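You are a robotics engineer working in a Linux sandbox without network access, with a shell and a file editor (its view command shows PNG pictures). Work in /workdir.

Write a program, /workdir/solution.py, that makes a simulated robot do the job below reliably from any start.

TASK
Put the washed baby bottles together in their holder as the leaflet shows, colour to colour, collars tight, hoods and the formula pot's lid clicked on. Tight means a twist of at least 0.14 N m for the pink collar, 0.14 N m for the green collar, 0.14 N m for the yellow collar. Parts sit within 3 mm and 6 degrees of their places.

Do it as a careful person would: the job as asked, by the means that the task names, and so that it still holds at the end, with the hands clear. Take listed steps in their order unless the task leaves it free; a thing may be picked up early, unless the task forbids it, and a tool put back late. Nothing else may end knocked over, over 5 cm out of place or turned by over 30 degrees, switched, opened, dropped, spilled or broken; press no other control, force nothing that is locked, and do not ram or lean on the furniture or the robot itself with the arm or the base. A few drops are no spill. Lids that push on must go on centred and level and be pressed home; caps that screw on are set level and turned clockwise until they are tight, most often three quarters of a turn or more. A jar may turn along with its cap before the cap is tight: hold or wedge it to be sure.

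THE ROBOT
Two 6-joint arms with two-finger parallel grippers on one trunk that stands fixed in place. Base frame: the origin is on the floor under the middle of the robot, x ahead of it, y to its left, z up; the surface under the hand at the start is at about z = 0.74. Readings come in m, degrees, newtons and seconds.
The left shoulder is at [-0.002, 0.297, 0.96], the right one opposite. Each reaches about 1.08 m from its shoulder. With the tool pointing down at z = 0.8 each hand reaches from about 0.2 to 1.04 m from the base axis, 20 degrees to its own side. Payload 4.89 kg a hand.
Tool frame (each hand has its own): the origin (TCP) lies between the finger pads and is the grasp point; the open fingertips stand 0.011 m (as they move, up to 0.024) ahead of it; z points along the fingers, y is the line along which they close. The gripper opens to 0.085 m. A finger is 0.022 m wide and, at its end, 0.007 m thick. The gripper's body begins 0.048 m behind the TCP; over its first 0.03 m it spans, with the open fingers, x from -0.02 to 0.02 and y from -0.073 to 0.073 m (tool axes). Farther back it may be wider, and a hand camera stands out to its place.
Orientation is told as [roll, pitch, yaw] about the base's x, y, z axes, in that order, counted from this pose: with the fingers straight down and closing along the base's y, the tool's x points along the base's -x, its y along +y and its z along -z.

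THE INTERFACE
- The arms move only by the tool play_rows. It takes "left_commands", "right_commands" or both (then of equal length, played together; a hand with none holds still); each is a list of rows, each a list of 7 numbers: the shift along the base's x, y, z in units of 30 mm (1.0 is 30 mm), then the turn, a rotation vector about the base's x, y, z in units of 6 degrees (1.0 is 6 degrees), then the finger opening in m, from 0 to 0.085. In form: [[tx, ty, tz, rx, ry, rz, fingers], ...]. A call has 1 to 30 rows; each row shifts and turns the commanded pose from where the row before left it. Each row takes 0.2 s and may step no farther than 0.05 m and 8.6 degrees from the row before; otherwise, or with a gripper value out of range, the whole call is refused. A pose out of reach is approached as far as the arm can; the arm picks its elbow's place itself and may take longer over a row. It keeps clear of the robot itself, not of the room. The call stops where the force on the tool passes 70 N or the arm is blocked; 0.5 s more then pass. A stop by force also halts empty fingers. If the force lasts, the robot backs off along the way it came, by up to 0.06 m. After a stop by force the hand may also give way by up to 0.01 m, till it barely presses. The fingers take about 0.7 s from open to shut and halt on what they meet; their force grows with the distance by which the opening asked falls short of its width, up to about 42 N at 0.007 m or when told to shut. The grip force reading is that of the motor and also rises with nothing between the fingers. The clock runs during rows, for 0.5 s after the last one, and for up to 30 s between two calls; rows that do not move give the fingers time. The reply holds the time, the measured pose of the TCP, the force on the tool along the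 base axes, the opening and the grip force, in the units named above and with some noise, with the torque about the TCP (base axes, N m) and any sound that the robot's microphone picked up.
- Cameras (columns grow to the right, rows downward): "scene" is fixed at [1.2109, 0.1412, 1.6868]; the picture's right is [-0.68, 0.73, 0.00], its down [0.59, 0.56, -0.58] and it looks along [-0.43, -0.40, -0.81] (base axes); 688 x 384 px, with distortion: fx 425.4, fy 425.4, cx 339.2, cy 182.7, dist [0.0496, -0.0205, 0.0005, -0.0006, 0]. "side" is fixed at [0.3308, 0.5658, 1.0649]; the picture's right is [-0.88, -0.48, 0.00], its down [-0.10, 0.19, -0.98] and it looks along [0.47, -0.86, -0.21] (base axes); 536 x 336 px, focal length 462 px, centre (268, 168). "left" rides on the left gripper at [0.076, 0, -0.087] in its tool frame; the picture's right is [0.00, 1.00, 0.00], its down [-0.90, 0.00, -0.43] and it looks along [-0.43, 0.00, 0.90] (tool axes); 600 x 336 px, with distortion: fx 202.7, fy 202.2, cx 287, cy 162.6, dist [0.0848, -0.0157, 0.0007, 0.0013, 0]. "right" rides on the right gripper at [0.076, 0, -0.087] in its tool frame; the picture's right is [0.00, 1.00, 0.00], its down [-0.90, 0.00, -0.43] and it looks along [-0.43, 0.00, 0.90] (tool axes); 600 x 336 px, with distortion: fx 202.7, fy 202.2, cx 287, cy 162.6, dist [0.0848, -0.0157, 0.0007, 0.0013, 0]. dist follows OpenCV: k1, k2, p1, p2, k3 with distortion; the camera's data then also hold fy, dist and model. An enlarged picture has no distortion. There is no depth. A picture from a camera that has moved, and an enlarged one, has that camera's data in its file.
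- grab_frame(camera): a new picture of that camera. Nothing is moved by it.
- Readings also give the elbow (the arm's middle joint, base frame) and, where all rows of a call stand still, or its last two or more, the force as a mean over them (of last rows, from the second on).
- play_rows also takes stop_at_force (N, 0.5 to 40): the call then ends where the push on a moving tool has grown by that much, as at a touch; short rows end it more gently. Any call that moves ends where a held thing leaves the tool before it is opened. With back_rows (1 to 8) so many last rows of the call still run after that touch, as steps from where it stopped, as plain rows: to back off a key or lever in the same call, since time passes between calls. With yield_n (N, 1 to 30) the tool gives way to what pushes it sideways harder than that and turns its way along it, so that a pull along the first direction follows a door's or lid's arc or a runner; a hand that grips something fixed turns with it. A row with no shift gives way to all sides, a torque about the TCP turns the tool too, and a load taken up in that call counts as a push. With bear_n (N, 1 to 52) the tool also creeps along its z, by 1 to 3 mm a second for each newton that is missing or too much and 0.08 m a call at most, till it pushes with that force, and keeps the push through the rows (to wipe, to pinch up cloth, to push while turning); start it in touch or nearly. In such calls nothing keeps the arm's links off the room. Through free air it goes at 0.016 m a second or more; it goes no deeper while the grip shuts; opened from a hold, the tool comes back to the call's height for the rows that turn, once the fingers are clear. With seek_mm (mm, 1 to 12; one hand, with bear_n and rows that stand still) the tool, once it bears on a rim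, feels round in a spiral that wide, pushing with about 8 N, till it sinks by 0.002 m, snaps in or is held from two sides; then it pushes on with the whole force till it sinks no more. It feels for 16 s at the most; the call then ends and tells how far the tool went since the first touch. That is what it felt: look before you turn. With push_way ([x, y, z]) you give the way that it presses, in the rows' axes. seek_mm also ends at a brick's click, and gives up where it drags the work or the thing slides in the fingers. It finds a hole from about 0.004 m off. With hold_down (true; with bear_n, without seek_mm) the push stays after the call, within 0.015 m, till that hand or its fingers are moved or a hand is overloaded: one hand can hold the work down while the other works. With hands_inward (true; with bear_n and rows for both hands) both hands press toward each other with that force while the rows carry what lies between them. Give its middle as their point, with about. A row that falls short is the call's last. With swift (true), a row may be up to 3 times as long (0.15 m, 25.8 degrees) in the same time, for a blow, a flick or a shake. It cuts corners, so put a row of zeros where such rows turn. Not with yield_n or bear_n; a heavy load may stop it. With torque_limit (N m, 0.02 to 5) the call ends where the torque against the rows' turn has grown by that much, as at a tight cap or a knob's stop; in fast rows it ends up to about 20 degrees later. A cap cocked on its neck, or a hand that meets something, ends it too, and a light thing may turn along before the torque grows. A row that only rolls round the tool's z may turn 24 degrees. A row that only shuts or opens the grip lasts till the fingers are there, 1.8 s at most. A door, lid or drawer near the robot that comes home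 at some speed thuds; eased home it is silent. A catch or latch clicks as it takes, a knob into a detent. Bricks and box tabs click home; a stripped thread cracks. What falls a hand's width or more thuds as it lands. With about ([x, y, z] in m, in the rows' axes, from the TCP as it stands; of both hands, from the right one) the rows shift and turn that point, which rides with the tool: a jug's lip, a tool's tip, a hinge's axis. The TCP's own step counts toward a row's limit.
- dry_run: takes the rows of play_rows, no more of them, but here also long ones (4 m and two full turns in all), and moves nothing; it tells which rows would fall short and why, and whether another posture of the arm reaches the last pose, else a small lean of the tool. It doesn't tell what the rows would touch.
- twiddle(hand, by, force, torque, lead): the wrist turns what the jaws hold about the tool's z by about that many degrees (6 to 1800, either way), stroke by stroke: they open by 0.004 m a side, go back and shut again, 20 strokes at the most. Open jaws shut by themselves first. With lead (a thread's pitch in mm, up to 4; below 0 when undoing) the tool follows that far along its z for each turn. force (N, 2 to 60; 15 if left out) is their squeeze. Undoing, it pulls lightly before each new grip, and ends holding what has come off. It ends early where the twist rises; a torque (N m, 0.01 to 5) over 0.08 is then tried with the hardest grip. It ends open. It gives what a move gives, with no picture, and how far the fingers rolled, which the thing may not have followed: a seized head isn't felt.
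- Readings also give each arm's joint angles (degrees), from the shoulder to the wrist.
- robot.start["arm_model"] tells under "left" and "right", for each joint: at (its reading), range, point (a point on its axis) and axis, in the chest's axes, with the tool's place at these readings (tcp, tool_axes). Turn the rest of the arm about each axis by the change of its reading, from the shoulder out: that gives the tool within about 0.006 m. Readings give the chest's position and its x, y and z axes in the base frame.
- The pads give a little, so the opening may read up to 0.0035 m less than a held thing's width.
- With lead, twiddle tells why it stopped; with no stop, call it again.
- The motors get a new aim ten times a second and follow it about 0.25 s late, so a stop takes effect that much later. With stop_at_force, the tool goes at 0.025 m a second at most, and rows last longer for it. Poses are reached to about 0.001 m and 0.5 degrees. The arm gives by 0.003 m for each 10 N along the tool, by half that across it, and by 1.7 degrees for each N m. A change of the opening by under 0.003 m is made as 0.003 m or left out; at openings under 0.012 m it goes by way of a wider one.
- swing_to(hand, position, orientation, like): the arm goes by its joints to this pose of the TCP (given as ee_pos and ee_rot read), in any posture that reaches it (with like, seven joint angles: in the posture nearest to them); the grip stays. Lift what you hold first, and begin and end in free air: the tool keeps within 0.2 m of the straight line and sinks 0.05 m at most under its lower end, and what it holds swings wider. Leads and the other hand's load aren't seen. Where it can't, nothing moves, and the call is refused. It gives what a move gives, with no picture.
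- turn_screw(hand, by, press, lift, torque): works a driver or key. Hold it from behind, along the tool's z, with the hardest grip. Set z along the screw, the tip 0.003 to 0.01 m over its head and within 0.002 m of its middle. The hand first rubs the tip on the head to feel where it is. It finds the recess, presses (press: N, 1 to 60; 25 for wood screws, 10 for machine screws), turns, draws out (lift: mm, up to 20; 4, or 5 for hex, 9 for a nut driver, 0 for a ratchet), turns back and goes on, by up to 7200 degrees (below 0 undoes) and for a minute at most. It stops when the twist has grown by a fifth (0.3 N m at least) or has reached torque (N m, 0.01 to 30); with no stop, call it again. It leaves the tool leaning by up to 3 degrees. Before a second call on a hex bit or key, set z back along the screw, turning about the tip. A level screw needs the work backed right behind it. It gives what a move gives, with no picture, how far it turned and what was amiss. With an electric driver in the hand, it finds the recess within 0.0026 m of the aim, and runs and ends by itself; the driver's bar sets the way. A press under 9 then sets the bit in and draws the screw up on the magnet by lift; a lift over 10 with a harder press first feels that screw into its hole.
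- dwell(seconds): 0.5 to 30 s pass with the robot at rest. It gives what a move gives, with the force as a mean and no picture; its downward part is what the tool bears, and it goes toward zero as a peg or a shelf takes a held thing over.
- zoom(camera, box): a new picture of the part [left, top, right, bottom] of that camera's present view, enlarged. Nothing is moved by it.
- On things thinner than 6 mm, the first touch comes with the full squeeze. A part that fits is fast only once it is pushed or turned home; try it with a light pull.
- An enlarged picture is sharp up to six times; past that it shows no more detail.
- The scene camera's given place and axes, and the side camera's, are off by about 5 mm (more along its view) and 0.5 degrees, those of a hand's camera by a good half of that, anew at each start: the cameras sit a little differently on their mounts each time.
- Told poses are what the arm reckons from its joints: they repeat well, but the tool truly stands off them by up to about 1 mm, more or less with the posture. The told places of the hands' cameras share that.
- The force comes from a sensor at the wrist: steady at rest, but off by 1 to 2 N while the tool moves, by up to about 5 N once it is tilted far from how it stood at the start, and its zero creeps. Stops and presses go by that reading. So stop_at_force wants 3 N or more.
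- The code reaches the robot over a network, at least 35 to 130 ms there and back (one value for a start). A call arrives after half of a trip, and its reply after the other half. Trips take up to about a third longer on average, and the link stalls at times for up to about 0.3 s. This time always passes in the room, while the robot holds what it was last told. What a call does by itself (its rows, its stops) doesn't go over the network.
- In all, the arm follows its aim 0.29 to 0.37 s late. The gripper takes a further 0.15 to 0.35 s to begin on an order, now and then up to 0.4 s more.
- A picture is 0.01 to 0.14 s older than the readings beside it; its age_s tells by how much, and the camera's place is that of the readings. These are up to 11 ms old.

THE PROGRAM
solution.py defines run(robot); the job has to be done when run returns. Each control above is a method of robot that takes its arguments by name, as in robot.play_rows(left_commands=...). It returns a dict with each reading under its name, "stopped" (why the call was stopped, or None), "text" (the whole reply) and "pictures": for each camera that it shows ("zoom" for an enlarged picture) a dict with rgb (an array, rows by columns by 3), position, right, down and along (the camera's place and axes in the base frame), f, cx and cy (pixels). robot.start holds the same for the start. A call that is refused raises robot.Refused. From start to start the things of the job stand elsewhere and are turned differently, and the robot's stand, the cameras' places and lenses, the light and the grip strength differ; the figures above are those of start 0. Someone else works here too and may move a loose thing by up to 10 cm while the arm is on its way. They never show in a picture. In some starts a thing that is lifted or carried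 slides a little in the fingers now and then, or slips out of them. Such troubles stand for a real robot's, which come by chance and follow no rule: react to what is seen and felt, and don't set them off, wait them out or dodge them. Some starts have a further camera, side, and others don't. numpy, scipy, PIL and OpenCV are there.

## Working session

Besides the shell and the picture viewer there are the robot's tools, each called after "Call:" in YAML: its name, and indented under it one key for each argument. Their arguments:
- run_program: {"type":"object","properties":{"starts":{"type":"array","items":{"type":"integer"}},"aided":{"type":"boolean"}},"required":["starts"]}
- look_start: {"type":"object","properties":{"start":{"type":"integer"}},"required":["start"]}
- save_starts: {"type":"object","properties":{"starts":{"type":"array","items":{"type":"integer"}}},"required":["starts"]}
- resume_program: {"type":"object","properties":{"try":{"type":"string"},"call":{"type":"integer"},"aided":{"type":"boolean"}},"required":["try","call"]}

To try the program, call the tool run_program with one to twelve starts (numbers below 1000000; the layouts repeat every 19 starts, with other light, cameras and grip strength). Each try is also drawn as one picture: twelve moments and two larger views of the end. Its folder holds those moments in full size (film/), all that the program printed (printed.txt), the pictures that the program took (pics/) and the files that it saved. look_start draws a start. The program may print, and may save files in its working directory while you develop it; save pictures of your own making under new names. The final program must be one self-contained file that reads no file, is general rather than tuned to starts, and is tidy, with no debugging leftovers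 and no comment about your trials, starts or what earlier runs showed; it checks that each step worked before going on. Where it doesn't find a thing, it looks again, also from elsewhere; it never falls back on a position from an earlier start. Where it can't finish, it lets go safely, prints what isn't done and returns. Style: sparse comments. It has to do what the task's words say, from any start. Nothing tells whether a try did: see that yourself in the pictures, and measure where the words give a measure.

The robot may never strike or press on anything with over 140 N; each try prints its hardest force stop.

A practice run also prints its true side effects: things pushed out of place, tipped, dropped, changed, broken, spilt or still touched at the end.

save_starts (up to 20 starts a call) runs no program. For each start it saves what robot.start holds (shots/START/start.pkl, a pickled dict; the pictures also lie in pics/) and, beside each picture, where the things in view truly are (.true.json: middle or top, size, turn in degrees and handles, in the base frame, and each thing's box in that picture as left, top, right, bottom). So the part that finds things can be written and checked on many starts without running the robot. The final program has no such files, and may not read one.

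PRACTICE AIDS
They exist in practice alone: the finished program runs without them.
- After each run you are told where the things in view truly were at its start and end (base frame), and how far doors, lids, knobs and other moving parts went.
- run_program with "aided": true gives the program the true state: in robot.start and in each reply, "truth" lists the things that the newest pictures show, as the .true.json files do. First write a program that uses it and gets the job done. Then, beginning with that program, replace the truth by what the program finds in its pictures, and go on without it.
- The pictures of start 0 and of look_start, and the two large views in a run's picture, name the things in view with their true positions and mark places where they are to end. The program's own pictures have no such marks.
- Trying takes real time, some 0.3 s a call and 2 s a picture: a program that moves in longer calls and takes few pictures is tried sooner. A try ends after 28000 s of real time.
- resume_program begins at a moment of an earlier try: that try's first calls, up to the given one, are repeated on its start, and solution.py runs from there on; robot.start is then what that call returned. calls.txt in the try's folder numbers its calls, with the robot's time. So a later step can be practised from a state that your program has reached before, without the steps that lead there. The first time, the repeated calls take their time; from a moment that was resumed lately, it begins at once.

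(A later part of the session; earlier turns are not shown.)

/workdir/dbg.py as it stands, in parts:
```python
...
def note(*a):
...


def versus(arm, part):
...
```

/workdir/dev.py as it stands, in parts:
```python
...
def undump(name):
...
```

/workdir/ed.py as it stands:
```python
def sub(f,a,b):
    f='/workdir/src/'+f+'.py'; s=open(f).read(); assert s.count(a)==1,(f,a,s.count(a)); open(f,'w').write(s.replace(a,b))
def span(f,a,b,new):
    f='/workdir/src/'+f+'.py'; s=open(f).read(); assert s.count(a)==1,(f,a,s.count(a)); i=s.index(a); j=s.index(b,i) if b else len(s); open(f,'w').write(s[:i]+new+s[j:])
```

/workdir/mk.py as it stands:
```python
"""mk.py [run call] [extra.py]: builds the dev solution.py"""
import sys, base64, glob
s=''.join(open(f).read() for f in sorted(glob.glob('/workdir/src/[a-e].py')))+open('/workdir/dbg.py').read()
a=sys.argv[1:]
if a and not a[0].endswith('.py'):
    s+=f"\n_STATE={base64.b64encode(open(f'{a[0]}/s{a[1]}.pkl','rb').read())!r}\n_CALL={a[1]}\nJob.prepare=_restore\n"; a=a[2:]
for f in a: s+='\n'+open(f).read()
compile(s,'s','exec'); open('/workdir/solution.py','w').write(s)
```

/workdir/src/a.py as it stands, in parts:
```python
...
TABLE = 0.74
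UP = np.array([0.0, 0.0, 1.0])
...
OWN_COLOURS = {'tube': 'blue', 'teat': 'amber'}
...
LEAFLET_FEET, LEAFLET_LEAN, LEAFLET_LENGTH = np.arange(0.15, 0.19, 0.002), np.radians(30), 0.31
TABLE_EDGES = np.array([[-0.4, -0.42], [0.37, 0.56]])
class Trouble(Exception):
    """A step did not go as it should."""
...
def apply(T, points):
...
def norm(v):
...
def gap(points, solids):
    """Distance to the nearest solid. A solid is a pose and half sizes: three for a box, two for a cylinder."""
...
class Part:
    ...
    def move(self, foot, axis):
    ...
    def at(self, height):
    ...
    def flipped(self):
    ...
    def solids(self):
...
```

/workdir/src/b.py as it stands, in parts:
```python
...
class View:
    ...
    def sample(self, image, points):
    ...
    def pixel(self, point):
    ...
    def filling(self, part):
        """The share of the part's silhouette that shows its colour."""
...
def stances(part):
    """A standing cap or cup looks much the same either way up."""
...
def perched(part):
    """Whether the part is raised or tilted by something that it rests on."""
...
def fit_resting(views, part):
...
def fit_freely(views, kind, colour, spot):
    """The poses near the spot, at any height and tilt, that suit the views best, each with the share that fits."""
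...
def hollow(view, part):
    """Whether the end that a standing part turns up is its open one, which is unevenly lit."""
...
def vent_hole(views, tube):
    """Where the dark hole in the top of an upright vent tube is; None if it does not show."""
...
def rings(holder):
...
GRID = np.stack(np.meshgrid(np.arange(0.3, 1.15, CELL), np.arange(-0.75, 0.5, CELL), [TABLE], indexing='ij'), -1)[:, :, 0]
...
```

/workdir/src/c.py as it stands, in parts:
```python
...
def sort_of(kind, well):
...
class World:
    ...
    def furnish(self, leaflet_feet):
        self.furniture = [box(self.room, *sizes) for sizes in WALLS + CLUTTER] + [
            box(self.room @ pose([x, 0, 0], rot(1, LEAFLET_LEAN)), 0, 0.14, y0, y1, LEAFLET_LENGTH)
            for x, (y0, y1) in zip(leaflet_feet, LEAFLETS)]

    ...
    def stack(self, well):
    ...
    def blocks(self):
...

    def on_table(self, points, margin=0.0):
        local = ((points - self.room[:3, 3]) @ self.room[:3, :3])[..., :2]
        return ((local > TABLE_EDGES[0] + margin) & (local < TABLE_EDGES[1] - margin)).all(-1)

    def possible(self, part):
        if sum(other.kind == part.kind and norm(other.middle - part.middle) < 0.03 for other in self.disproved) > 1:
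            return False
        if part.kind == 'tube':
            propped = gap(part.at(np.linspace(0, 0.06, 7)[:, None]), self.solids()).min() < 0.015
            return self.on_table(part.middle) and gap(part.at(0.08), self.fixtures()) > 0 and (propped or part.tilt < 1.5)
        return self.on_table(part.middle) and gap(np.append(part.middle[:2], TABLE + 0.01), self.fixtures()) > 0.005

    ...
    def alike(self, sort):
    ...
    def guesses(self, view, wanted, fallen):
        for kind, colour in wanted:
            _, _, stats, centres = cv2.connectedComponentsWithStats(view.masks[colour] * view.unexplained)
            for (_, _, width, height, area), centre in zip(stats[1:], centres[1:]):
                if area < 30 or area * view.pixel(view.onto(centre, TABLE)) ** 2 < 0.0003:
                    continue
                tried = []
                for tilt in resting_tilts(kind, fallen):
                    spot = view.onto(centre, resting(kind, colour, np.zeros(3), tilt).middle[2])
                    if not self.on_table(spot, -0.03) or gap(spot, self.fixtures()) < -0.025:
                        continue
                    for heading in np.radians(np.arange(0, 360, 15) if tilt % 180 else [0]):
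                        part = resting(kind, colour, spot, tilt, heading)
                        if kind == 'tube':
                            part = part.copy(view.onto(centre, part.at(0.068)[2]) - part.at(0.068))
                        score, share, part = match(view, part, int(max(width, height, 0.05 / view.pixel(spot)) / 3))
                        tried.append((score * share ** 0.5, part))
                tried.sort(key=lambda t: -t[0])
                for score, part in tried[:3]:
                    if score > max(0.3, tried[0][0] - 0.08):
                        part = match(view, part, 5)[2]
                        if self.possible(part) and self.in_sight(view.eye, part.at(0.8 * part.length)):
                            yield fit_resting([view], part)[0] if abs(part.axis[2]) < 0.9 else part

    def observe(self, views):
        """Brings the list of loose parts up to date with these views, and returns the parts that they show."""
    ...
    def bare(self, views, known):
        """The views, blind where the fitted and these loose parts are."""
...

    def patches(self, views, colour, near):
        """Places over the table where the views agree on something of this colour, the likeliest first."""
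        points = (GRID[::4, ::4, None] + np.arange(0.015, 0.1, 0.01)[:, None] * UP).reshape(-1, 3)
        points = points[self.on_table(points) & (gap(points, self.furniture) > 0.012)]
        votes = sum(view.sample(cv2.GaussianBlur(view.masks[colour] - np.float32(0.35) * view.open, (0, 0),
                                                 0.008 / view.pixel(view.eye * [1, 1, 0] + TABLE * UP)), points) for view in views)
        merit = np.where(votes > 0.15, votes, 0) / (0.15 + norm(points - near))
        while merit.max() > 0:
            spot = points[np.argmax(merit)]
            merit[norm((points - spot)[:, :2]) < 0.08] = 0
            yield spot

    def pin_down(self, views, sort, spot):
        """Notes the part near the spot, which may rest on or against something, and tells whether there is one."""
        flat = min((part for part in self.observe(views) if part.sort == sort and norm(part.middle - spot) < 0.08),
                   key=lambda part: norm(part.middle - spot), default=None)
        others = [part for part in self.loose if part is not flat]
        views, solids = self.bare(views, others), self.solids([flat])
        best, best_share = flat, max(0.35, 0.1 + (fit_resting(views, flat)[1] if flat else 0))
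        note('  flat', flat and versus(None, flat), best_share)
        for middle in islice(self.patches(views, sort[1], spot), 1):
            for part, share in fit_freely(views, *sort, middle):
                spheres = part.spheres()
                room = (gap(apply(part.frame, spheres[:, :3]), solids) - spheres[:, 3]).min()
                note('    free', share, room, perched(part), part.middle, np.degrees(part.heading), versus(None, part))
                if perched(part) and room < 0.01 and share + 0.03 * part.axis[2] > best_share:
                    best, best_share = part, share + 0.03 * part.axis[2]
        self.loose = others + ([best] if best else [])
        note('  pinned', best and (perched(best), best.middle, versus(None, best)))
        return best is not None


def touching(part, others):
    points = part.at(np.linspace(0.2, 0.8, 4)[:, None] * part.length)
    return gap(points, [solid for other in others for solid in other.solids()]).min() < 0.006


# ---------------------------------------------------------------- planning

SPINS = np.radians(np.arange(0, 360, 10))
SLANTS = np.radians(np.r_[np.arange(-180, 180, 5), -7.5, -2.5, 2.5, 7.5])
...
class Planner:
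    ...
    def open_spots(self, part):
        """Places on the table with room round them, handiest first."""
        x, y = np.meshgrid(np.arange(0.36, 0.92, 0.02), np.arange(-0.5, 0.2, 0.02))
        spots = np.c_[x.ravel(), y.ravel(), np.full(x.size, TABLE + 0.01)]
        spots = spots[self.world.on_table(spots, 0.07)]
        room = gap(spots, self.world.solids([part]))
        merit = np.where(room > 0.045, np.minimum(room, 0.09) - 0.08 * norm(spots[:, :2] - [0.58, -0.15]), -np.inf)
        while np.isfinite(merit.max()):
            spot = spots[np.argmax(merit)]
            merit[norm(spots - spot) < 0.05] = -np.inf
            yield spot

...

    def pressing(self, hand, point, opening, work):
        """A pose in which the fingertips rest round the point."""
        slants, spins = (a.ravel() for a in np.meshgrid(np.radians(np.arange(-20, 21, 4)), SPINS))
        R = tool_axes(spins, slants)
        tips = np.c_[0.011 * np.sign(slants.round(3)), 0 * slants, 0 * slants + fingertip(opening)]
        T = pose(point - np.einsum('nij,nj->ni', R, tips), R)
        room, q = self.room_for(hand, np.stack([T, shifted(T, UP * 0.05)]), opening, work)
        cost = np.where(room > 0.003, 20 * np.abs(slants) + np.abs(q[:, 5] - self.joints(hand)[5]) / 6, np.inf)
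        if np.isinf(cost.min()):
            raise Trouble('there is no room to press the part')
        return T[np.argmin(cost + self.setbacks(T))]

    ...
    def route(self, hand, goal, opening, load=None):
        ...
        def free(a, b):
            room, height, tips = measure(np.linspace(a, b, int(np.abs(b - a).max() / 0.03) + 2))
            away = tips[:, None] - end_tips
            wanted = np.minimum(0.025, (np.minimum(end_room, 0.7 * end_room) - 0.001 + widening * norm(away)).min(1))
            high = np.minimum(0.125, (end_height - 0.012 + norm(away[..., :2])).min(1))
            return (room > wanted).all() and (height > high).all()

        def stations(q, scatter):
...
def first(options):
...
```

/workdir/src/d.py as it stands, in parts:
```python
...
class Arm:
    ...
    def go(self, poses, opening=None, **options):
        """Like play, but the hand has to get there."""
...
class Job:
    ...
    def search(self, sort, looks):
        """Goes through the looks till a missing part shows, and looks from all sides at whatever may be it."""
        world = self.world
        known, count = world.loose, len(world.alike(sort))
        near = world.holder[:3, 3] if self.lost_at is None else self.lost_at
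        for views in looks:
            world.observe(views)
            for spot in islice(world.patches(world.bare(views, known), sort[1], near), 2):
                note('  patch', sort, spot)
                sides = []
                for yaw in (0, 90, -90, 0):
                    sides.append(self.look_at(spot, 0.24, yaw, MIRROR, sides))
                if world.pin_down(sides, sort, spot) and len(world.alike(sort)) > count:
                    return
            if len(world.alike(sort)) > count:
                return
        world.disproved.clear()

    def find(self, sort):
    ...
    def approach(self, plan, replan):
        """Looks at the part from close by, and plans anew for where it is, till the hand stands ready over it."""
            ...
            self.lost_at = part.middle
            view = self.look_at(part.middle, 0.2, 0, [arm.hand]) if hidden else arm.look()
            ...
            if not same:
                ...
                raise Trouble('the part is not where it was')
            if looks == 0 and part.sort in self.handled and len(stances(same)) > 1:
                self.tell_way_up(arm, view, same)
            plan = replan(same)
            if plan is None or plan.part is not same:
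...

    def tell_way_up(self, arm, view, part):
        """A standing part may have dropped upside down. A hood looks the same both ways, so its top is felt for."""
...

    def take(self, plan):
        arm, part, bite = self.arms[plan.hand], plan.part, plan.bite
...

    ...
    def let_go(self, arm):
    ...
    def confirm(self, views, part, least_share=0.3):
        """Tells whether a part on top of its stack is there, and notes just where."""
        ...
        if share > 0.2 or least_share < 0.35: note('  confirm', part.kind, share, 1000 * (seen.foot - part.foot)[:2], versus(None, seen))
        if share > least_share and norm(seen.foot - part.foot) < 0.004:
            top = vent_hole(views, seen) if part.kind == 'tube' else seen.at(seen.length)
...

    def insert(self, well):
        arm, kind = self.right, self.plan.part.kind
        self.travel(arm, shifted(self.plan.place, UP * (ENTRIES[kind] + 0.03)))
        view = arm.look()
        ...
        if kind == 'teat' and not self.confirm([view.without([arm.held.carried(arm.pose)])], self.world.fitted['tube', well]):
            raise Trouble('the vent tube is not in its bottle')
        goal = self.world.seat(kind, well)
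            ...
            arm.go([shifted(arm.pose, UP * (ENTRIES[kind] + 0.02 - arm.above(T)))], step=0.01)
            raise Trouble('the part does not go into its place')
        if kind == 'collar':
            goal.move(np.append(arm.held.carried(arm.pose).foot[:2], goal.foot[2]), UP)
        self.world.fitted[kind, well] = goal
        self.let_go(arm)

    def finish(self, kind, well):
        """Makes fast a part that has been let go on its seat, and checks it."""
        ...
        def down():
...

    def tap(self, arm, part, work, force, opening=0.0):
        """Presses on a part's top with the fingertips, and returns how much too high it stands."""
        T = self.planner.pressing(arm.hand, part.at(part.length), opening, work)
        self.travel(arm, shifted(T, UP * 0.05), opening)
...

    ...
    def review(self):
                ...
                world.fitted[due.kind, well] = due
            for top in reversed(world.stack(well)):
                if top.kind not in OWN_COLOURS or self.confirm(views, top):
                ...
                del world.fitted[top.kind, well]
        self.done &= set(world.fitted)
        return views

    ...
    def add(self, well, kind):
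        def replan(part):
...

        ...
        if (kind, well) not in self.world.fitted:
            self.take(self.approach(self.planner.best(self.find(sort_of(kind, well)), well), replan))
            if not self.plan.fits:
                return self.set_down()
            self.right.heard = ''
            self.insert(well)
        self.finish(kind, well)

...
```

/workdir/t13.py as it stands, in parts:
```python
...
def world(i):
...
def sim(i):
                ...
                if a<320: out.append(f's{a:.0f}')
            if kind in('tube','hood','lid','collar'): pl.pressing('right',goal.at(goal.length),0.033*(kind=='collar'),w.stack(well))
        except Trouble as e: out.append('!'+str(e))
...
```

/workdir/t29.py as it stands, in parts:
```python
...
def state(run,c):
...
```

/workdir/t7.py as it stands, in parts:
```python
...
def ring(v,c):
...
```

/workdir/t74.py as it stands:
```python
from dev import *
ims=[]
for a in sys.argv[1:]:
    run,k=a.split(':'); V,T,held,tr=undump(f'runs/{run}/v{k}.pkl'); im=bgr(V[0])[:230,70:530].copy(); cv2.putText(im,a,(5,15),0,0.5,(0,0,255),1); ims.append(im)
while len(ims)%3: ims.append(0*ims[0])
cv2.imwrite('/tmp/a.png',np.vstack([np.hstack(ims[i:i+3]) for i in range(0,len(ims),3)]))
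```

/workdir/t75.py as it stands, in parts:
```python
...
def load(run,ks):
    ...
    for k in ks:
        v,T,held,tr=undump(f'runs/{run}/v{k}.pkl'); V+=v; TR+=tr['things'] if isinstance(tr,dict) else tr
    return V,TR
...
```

View /tmp/a.png

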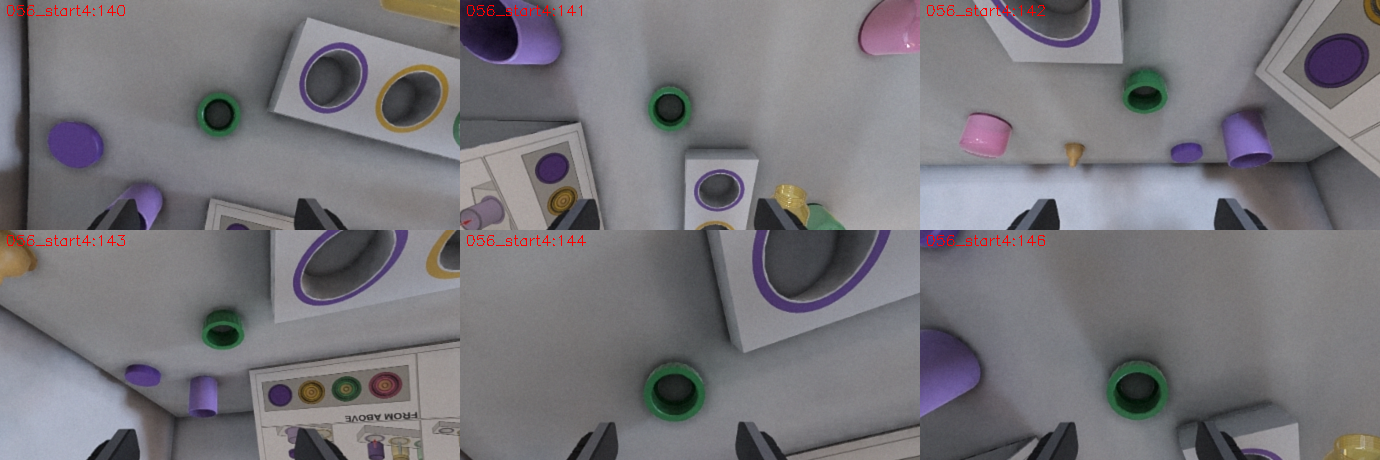

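```bash
cd /workdir && cp -r src src_056 && grep -B6 -A3 "^842/v123   way up" runs/05[56]*/log.txt | cut -c1-170; cat > /tmp/e.py <<'E'
from ed import *
# confirm only where the part is near its place
span('d',"        if share > least_share and norm(seen.foot - part.foot) < 0.004:","    def insert(",'''        if share < least_share or norm(seen.foot - part.foot) > 0.004:
            return False
        top = vent_hole(views, seen) if part.kind == 'tube' else seen.at(seen.length)
        if top is not None:
            part.move(top - UP * part.length, UP)
            if part.kind == 'tube': note('  hole', 1000 * (part.foot - seen.foot)[:2], versus(None, part))
        return True

''')
sub('d','''    def insert(self, well):
''','''    def insert(self, well):
        """Puts the held part on its seat and lets go. Tells whether it got there; if not, it is still held."""
''')
sub('d','''            raise Trouble('the vent tube is not in its bottle')''','''            self.done.discard(('tube', well))
            raise Trouble('the vent tube is not in its bottle')''')
sub('d','''            raise Trouble('the part does not go into its place')
        if kind == 'collar':''','''            return False
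        if kind == 'collar':''')
sub('d','''        self.world.fitted[kind, well] = goal
        self.let_go(arm)
''','''        self.world.fitted[kind, well] = goal
        self.let_go(arm)
        return True
''')
sub('d','''            self.insert(well)
''','''            if not any(self.insert(well) for _ in range(2)):
                raise Trouble('the part does not go into its place')
''')
sub('d','''            self.take(self.approach(self.planner.best(self.find(sort_of(kind, well)), well), replan))
''','''            parts = self.find(sort_of(kind, well))
            self.touched = first(filter(perched, parts))
            self.take(self.approach(self.planner.best(parts, well), replan))
''')
span('d',"            for top in reversed(world.stack(well)):","        self.done &=",'''            stack = world.stack(well)
            if stack and stack[-1].kind in OWN_COLOURS and not self.confirm(views, stack[-1]):
                step = stack[-1].kind, well
                if step not in self.done or step[0] == 'teat' and self.confirm(views, stack[-2]):
                    del world.fitted[step]
''')
span('d',"            if looks == 0 and part.sort in self.handled","            plan = replan(same)",'''            if part.sort in self.handled and len(stances(same)) > 1:
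                upright = part.axis[2] > 0 if looks else self.right_way_up(arm, view, same)
                way = same if upright == (same.axis[2] > 0) else same.flipped()
                same.move(way.foot, way.axis)
                note('  way up', upright, versus(arm, same))
''')
span('d',"    def tell_way_up(","    def take(",'''    def right_way_up(self, arm, view, part):
        """A standing part may have dropped upside down. A hood looks the same both ways, so its top is felt for."""
        upright = max(stances(part), key=lambda way: way.axis[2])
        open_on_top = self.tap(arm, upright, [part], 3) < -0.005 if part.kind == 'hood' else hollow(view, part)
        return open_on_top == (part.kind == 'pot')

''')
sub('d',"world.pin_down(sides, sort, spot) and","world.pin_down(sides, sort, spot, known) and")
span('c',"    def on_table(","    def possible(",'''    def inland(self, points):
        """How far inside the table's edges the points are."""
        local = ((points - self.room[:3, 3]) @ self.room[:3, :3])[..., :2]
        return np.minimum(local - TABLE_EDGES[0], TABLE_EDGES[1] - local).min(-1)

''')
sub('c','''        if sum(other.kind == part.kind and norm(other.middle - part.middle) < 0.03 for other in self.disproved) > 1:
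            return False
''','''        refuted = sum(other.kind == part.kind and norm(other.middle - part.middle) < 0.03 for other in self.disproved)
        if refuted > 1 or self.inland(part.middle) < 0:
            return False
''')
sub('c',"return self.on_table(part.middle) and gap(part.at(0.08)","return gap(part.at(0.08)")
sub('c',"return self.on_table(part.middle) and gap(np.append","return gap(np.append")
sub('c',"if not self.on_table(spot, -0.03) or","if self.inland(spot) < -0.03 or")
sub('c','''        spots = spots[self.world.on_table(spots, 0.07)]
        room = gap(spots, self.world.solids([part]))
''','''        room = np.minimum(gap(spots, self.world.solids([part])), 0.6 * self.world.inland(spots))
''')
sub('c',"0, 0.14, y0, y1, LEAFLET_LENGTH","0, 0.2, y0, y1, LEAFLET_LENGTH")
span('c',"    def patches(","def touching(",'''    def patches(self, views, colour, near):
        """Places over the table where the views agree on something of this colour, the likeliest first."""
        points = (GRID[::4, ::4, None] + np.arange(0.015, 0.11, 0.01)[:, None] * UP).reshape(-1, 3)
        points, votes = points[(self.inland(points) > 0) & (gap(points, self.furniture) > 0.012)], 0
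        for view in views:
            backdrop = view.eye + (points - view.eye) * (TABLE - view.eye[2]) / (points[:, 2:] - view.eye[2])
            plain = (self.inland(backdrop) > 0) & (gap(backdrop, self.furniture) > 0.005)
            blur = 0.008 / view.pixel(np.append(view.eye[:2], TABLE))
            votes += plain * view.sample(cv2.GaussianBlur(view.masks[colour] - np.float32(0.35) * view.open, (0, 0), blur), points)
        merit = np.where(votes > 0.15, votes, 0) / (0.15 + norm(points - near))
        while merit.max() > 0:
            spot = points[np.argmax(merit)]
            merit[norm((points - spot)[:, :2]) < 0.08] = 0
            yield spot

    def could_perch(self, part, others):
        """Whether the part would rest on or against something here, without reaching into anything but a well."""
        spheres = part.spheres()
        centres, radii = apply(part.frame, spheres[:, :3]), spheres[:, 3]
        hard = self.furniture + [solid for other in [*others, *self.fitted.values()] for solid in other.solids()]
        room, on_blocks = ((gap(centres, solids) - radii).min() for solids in (hard, self.blocks()))
        return perched(part) and min(room, (centres[:, 2] - radii).min() - TABLE) > -0.008 and min(room, on_blocks) < 0.01

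    def pin_down(self, views, sort, spot, known):
        """Notes the part near the spot, which may rest on or against something, and tells whether there is one."""
        seen, known = self.observe(views), [part for part in known if part.sort == sort]
        doubtful = [part for part in self.alike(sort) if norm(part.middle - spot) < 0.08 and not touching(part, known)]
        others = [part for part in self.loose if part not in doubtful]
        views, best = self.bare(views, others), first(part for part in doubtful if part in seen)
        to_beat = max(0.45, 0.1 + (fit_resting(views, best)[1] if best else 0))
        note('  flat', best and versus(None, best), to_beat)
        for middle in islice(self.patches(views, sort[1], spot), 1):
            for part, share in fit_freely(views, *sort, middle):
                if share > 0.3: note('    free', share, self.could_perch(part, others), np.array([v.filling(part) for v in views]), versus(None, part))
                if self.could_perch(part, others) and share + 0.03 * part.axis[2] > to_beat:
                    best, to_beat = part, share + 0.03 * part.axis[2]
        self.loose = others + ([best] if best else [])
        note('  pinned', best and (perched(best), best.middle, versus(None, best)))
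        return best is not None


''')
sub('c','''            return (room > wanted).all() and (height > high).all()
''','''            inside = load is None or self.world.inland(tips).min() > min(widening / 2, *self.world.inland(end_tips) - 0.02)
            return inside and (room > wanted).all() and (height > high).all()
''')
E
PYTHONPATH=.:$PYTHONPATH python /tmp/e.py && grep -n "on_table" src/[a-d].py; grep -h -A7 "  flat" runs/056*/log.txt | grep "free" | python -c "
import sys,re
T=[];F=[]
for l in sys.stdin:
    p=l.split(); s=float(p[2]); e=re.search(r'err \[(\S+), (\S+), (\S+)\] tilt (\d+)/(\d+)',l)
    if not e or p[4]!='True': continue
    e=[float(x) for x in e.groups()]
    (T if max(map(abs,e[:3]))<6 and abs(e[3]-e[4])<6 else F if max(map(abs,e[:3]))>40 else []).append((s,float(p[3])))
print(sorted(T)); print(sorted(F)[-25:])"
```

```text
runs/055_start2/log.txt-827/v120   width 0.0472 33.8
runs/055_start2/log.txt-829/v120    ! None heard: thud
runs/055_start2/log.txt-829/v120 DROP hood yellow [0.659 0.048 0.966]
runs/055_start2/log.txt-829/v120 TROUBLE yellow ('hood',) the part slipped out of the fingers
runs/055_start2/log.txt-835/v122   track 0.9965 [0.212 0.296]
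runs/055_start2/log.txt-841/v123   tap -0.001245 hood
runs/055_start2/log.txt:842/v123   way up 1 err [2.0, -1.0, 0.0] tilt 0/180
runs/055_start2/log.txt-845/v124 take right hood yellow [0.809 0.102 0.763] 0.8032 err [2.0, -1.4, 0.0] tilt 0/180 open 0.068 slant 0 True 
runs/055_start2/log.txt-850/v124   width 0.0476 33.7
runs/055_start2/log.txt-852/v124    ! None heard: thud
[(0.3567, -0.00622), (0.3693, -0.005394), (0.4027, -0.001596), (0.7328, -0.02268), (0.7349, -0.0228), (0.7374, -0.02727), (0.7385, -0.02268), (0.7388, -0.02726), (0.742, -0.02242), (0.8129, -0.002736), (0.8129, -0.002726), (0.8141, -0.002731), (0.8149, -0.002329), (0.8826, -0.002286), (0.885, -0.002278), (0.8863, -0.002279), (0.8863, -0.002268), (0.9125, -0.01011), (0.9133, -0.0008995), (0.9133, -0.0008987), (0.9167, -0.01011)]
[(0.3323, 0.1052), (0.3325, -0.001895), (0.3363, -0.02896), (0.3373, -0.001825), (0.3412, -0.004612), (0.3613, -0.03849), (0.3745, -0.03391), (0.386, -0.02952), (0.3881, -0.03374), (0.4032, -0.02921), (0.4191, -0.03179), (0.44, -0.02796), (0.4413, -0.03531), (0.455, -0.03589), (0.4792, -0.03351), (0.5167, -0.0292), (0.5484, -0.03098), (0.5686, -0.02971), (0.6061, -0.02985), (0.6098, -0.03067), (0.6275, -0.03158), (0.6618, -0.03238), (0.7667, -0.03174), (0.7778, -0.033), (0.8095, -0.03434)]
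```

```bash
cd /workdir && for f in runs/056*/log.txt; do grep -H "  free 0.[5-9].* -0.0[23].* True" $f | cut -c6-170; done | head -20
```

```text
056_start0/log.txt:962/v335     free 0.6061 -0.02985 True [0.819 -0.213 0.780] -30.75 err [649.8, -103.9, 724.5] tilt 66/180
056_start0/log.txt:962/v335     free 0.7667 -0.03174 True [0.814 -0.207 0.775] 118.4 err [644.5, -98.3, 719.2] tilt 112/180
056_start0/log.txt:962/v335     free 0.7778 -0.033 True [0.816 -0.210 0.778] -18.54 err [647.5, -101.4, 722.4] tilt 40/180
056_start0/log.txt:962/v335     free 0.5484 -0.03098 True [0.813 -0.207 0.777] 117.6 err [644.1, -98.5, 720.9] tilt 30/180
056_start0/log.txt:962/v335     free 0.6275 -0.03158 True [0.813 -0.210 0.779] -94.42 err [644.4, -100.6, 722.9] tilt 77/180
056_start4/log.txt:163/v32     free 0.7328 -0.02268 True [0.629 -0.212 0.773] -90.16 err [0.9, 1.6, -0.3] tilt 66/66
056_start4/log.txt:163/v32     free 0.742 -0.02242 True [0.629 -0.212 0.773] -90.11 err [0.8, 1.6, -0.2] tilt 67/66
056_start4/log.txt:163/v32     free 0.7349 -0.0228 True [0.629 -0.212 0.773] -90.26 err [0.9, 1.6, -0.4] tilt 66/66
056_start4/log.txt:163/v32     free 0.7385 -0.02268 True [0.629 -0.212 0.773] -90.12 err [0.9, 1.6, -0.3] tilt 66/66
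056_start8/log.txt:729/v142     free 0.6618 -0.03238 True [0.765 -0.123 0.773] -130.9 err [193.6, -27.8, 23.5] tilt 131/180
056_start8/log.txt:729/v142     free 0.5167 -0.0292 True [0.766 -0.124 0.775] 137.6 err [195.3, -28.6, 24.9] tilt 110/180
056_start8/log.txt:729/v142     free 0.6098 -0.03067 True [0.769 -0.121 0.778] -5.134 err [198.1, -25.9, 28.0] tilt 52/180
056_start8/log.txt:729/v142     free 0.8095 -0.03434 True [0.767 -0.114 0.775] -57.68 err [196.0, -19.3, 25.3] tilt 77/180
056_start8/log.txt:729/v142     free 0.5686 -0.02971 True [0.763 -0.122 0.770] 111.2 err [192.4, -26.5, 20.5] tilt 38/180
056_start9/log.txt:657/v166     free 0.7374 -0.02727 True [0.638 -0.305 0.778] 71.57 err [-0.6, 0.5, 0.6] tilt 116/116
056_start9/log.txt:657/v166     free 0.7388 -0.02726 True [0.638 -0.305 0.778] 71.58 err [-0.7, 0.5, 0.6] tilt 116/116
```

```bash
cd /workdir && cat > /tmp/e.py <<'E'
from ed import *
span('c',"        hard = self.furniture +","    def pin_down(",'''        in_well = np.min([norm((centres - ring.foot)[:, :2]) for ring in rings(self.holder)], 0) < 0.027
        parts = [solid for other in [*others, *self.fitted.values()] for solid in other.solids()]
        room = np.minimum(gap(centres, self.furniture + parts), np.maximum(gap(centres, self.blocks()), in_well * radii - ~in_well))
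        return perched(part) and -0.008 < (room - radii).min() < 0.01 and (centres[:, 2] - radii).min() > TABLE - 0.008

''')
sub('c','''        room = np.minimum(gap(centres, self.furniture + parts), np.maximum(gap(centres, self.blocks()), in_well * radii - ~in_well))
        return perched(part) and -0.008 < (room - radii).min() < 0.01 and (centres[:, 2] - radii).min() > TABLE - 0.008
''','''        to_blocks = gap(centres, self.blocks()) - radii
        room = np.minimum(gap(centres, self.furniture + parts) - radii, np.where(in_well, np.maximum(to_blocks, 0), to_blocks))
        return perched(part) and -0.008 < room.min() < 0.01 and (centres[:, 2] - radii).min() > TABLE - 0.008
''')
sub('c','''    def pressing(self, hand, point, opening, work):
        """A pose in which the fingertips rest round the point."""''','''    def pressing(self, hand, point, opening, work, edge):
        """A pose in which the fingertips rest round the point; if they are slanted, this far from their middle."""''')
sub('c',"tips = np.c_[0.011 * np.sign","tips = np.c_[edge * np.sign")
sub('d',"def tap(self, arm, part, work, force, opening=0.0):","def tap(self, arm, part, work, force, opening=0.0, edge=0.011):")
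sub('d',"part.at(part.length), opening, work)","part.at(part.length), opening, work, edge)")
sub('d',"self.tap(arm, upright, [part], 3) <","self.tap(arm, upright, [part], 3, edge=0.003) <")
E
PYTHONPATH=.:$PYTHONPATH python /tmp/e.py; sed -i "s/0.033\*(kind=='collar'),w.stack(well))/0.033*(kind=='collar'),w.stack(well),0.011)/" t13.py; seq 0 18 | OMP_NUM_THREADS=1 xargs -P 2 -n 1 python t13.py; cat > t76.py <<'E'
from t29 import *
def note(*a): print(*[x.round(3) if isinstance(x,np.ndarray) else x for x in a])
def versus(a,p): return (p.middle.round(3),round(np.degrees(p.tilt)))
for run,c,kr,ks,sort in [('056_start8',714,[137,138],139,('collar','green')),('056_start4',415,[113,114,115,116,117,118],119,('tube','blue')),('056_start4',155,[27,28],29,('tube','blue')),('056_start9',642,[161,162],163,('tube','blue')),('056_start0',372,[54,55],56,('collar','green'))]:
    w=state(run,c); L=lambda ks:[undump(f'runs/{run}/v{k}.pkl')[0][0] for k in ks]
    w.loose=[p for p in w.loose if p.sort!=sort]; known=w.loose
    V=L(kr); t=time.time(); P=list(islice(w.patches(w.bare(V,known),sort[1],w.holder[:3,3]),3)); print(run,c,'patches',P,round(time.time()-t,1))
    V=L(range(ks,ks+4)); spot=V[0].eye+0.24*V[0].axes[:,2]
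    spot=next(w.patches(w.bare(V,known),sort[1],spot),spot)
    w.pin_down(V,sort,spot,known)
E
python t76.py
```

```text
0 7s [bo r30/70] [tu r-80/54] co15 po15 [li r40/74]
1 7s [bo r25/70] [tu r80/54] [tu r-85/54] co2 po8 li5
2 6s bo15 [tu r0/18] te2 s155 [po r30/70]
3 7s [tu l180/18] [tu r-85/54] te10 s150 ho2 [po r-20/70] li10
4 6s [te r-30/53] s130 co15 s145 ho10 po15 [li r35/74]
5 8s s135 co5 s145 [ho r-30/68] [po r-20/70] [li r25/74]
6 7s tu55t s145 [co r-25/68] [po r-30/70] li8
7 6s <hood r25> [bo r20/70] bo5 [bo r-25/70] [tu r-105/54] ~ [tu l0/18k] te10 te2 co10 s65 co5 s160 [co r-25/68] ho15 ho5 [li r40/74]
8 7s tu50t [tu l-120/43] [tu l-95/54] te2 s145 [co r-25/68] ho10 [li r30/74]
9 6s [bo r30/70] [tu r-90/54] te2 te8 s135 s145 ho15
10 6s [tu r-80/21] [tu l180/18] s150 co10 ho15
11 7s [bo r20/70] [tu r80/54] [tu l-80/54] [te r-40/53] s145 co15 co5 [li r35/74]
12 7s [bo r20/70] [tu r80/54] [tu l-80/21] te10 s135 s145 ho10 [po r-35/70]
13 7s tu55t te8 [te r20/53] s145 co2 s155 [po r-20/70] [li r25/74]
14 7s bo10 [tu r80/54] [te r25/53] po5 li2
15 7s [tu r90/54] [te r-25/53] s145 ho10 po2
16 9s [bo r20/70] [tu l90/21] [tu r-80/54] co15 ~ li2
17 8s [bo r25/70] bo10 [tu r80/54] [te r35/53] s135 s145 [ho r-35/68] [ho l-2/68] po8 li2
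18 7s tu55t s155 po10 [li r35/74]
056_start8 714 patches [] 0.1Traceback (most recent call last):
  File "/workdir/t76.py", line 10, in <module>
    w.pin_down(V,sort,spot,known)
    ~~~~~~~~~~^^^^^^^^^^^^^^^^^^^
  File "sol", line 876, in pin_down
NameError: name 'note' is not defined. Did you mean: 'None'?
```

```bash
cd /workdir && sed -i 's/^for run,c,kr/import dev; dev.note=note; dev.versus=versus\nfor run,c,kr/' t76.py && python t76.py; python t74.py 056_start8:137 056_start8:138 056_start0:54
```

```text
056_start8 714 patches [] 0.1
  flat None 0.45
    free 0.6617647058823529 False [0.    0.    0.474 0.646] (array([ 0.765, -0.123,  0.773]), 131)
    free 0.5166666666666667 False [0.    0.918 0.778 0.982] (array([ 0.766, -0.124,  0.775]), 110)
    free 0.8095238095238095 False [0.    0.955 0.    0.873] (array([ 0.767, -0.114,  0.775]), 77)
    free 0.6419753086419753 False [0.    0.    0.391 0.918] (array([ 0.769, -0.121,  0.778]), 52)
    free 0.44 False [0.    0.926 0.714 0.966] (array([ 0.765, -0.128,  0.768]), 104)
    free 0.5686274509803921 False [0.    0.905 0.5   0.912] (array([ 0.763, -0.122,  0.77 ]), 38)
  pinned None
056_start4 415 patches [] 0.2
  flat None 0.45
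  pinned None
056_start4 155 patches [array([ 0.63 , -0.25 ,  0.765])] 0.1
  flat None 0.45
    free 0.7283236994219653 False [0.965 0.949 0.592 0.871] (array([ 0.629, -0.212,  0.773]), 66)
    free 0.7485380116959064 False [0.961 0.949 0.627 0.867] (array([ 0.629, -0.212,  0.773]), 66)
    free 0.7283236994219653 False [0.964 0.949 0.592 0.869] (array([ 0.629, -0.212,  0.773]), 66)
    free 0.3764705882352941 False [0.904 0.972 0.599 0.65 ] (array([ 0.624, -0.216,  0.803]), 124)
    free 0.7391304347826086 False [0.961 0.949 0.627 0.869] (array([ 0.629, -0.212,  0.773]), 66)
    free 0.3002610966057441 False [0.692 0.941 0.367 0.789] (array([ 0.608, -0.217,  0.789]), 95)
  pinned None
056_start9 642 patches [array([ 0.65 , -0.27 ,  0.775]), array([ 0.63 , -0.35 ,  0.755])] 0.1
  flat None 0.45
    free 0.7374149659863946 True [0.969 0.956 0.791 0.843] (array([ 0.638, -0.305,  0.778]), 116)
    free 0.7387755102040816 True [0.969 0.957 0.791 0.843] (array([ 0.638, -0.305,  0.778]), 116)
  pinned (np.True_, array([ 0.6383, -0.3045,  0.7776]), (array([ 0.638, -0.305,  0.778]), 116))
056_start0 372 patches [] 0.1
  flat None 0.45
  pinned None
```

View /tmp/a.png

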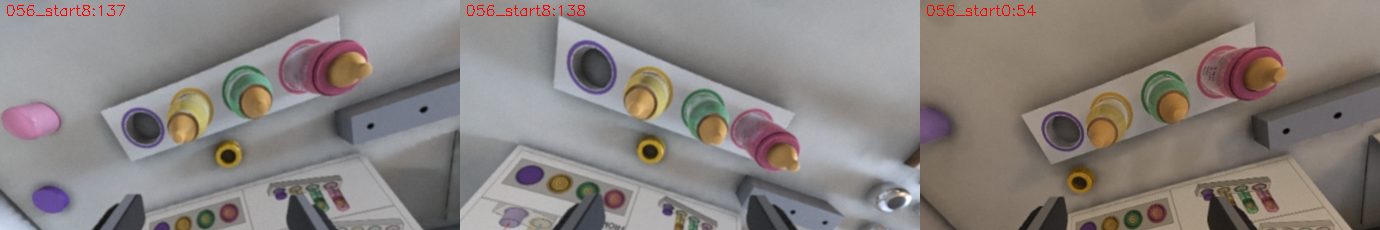

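```bash
cd /workdir && python fin.py && python mk.py x8.py
```

```text
unused ['_', '__init__', 'run']
undefined []
1835 lines; long: []
```

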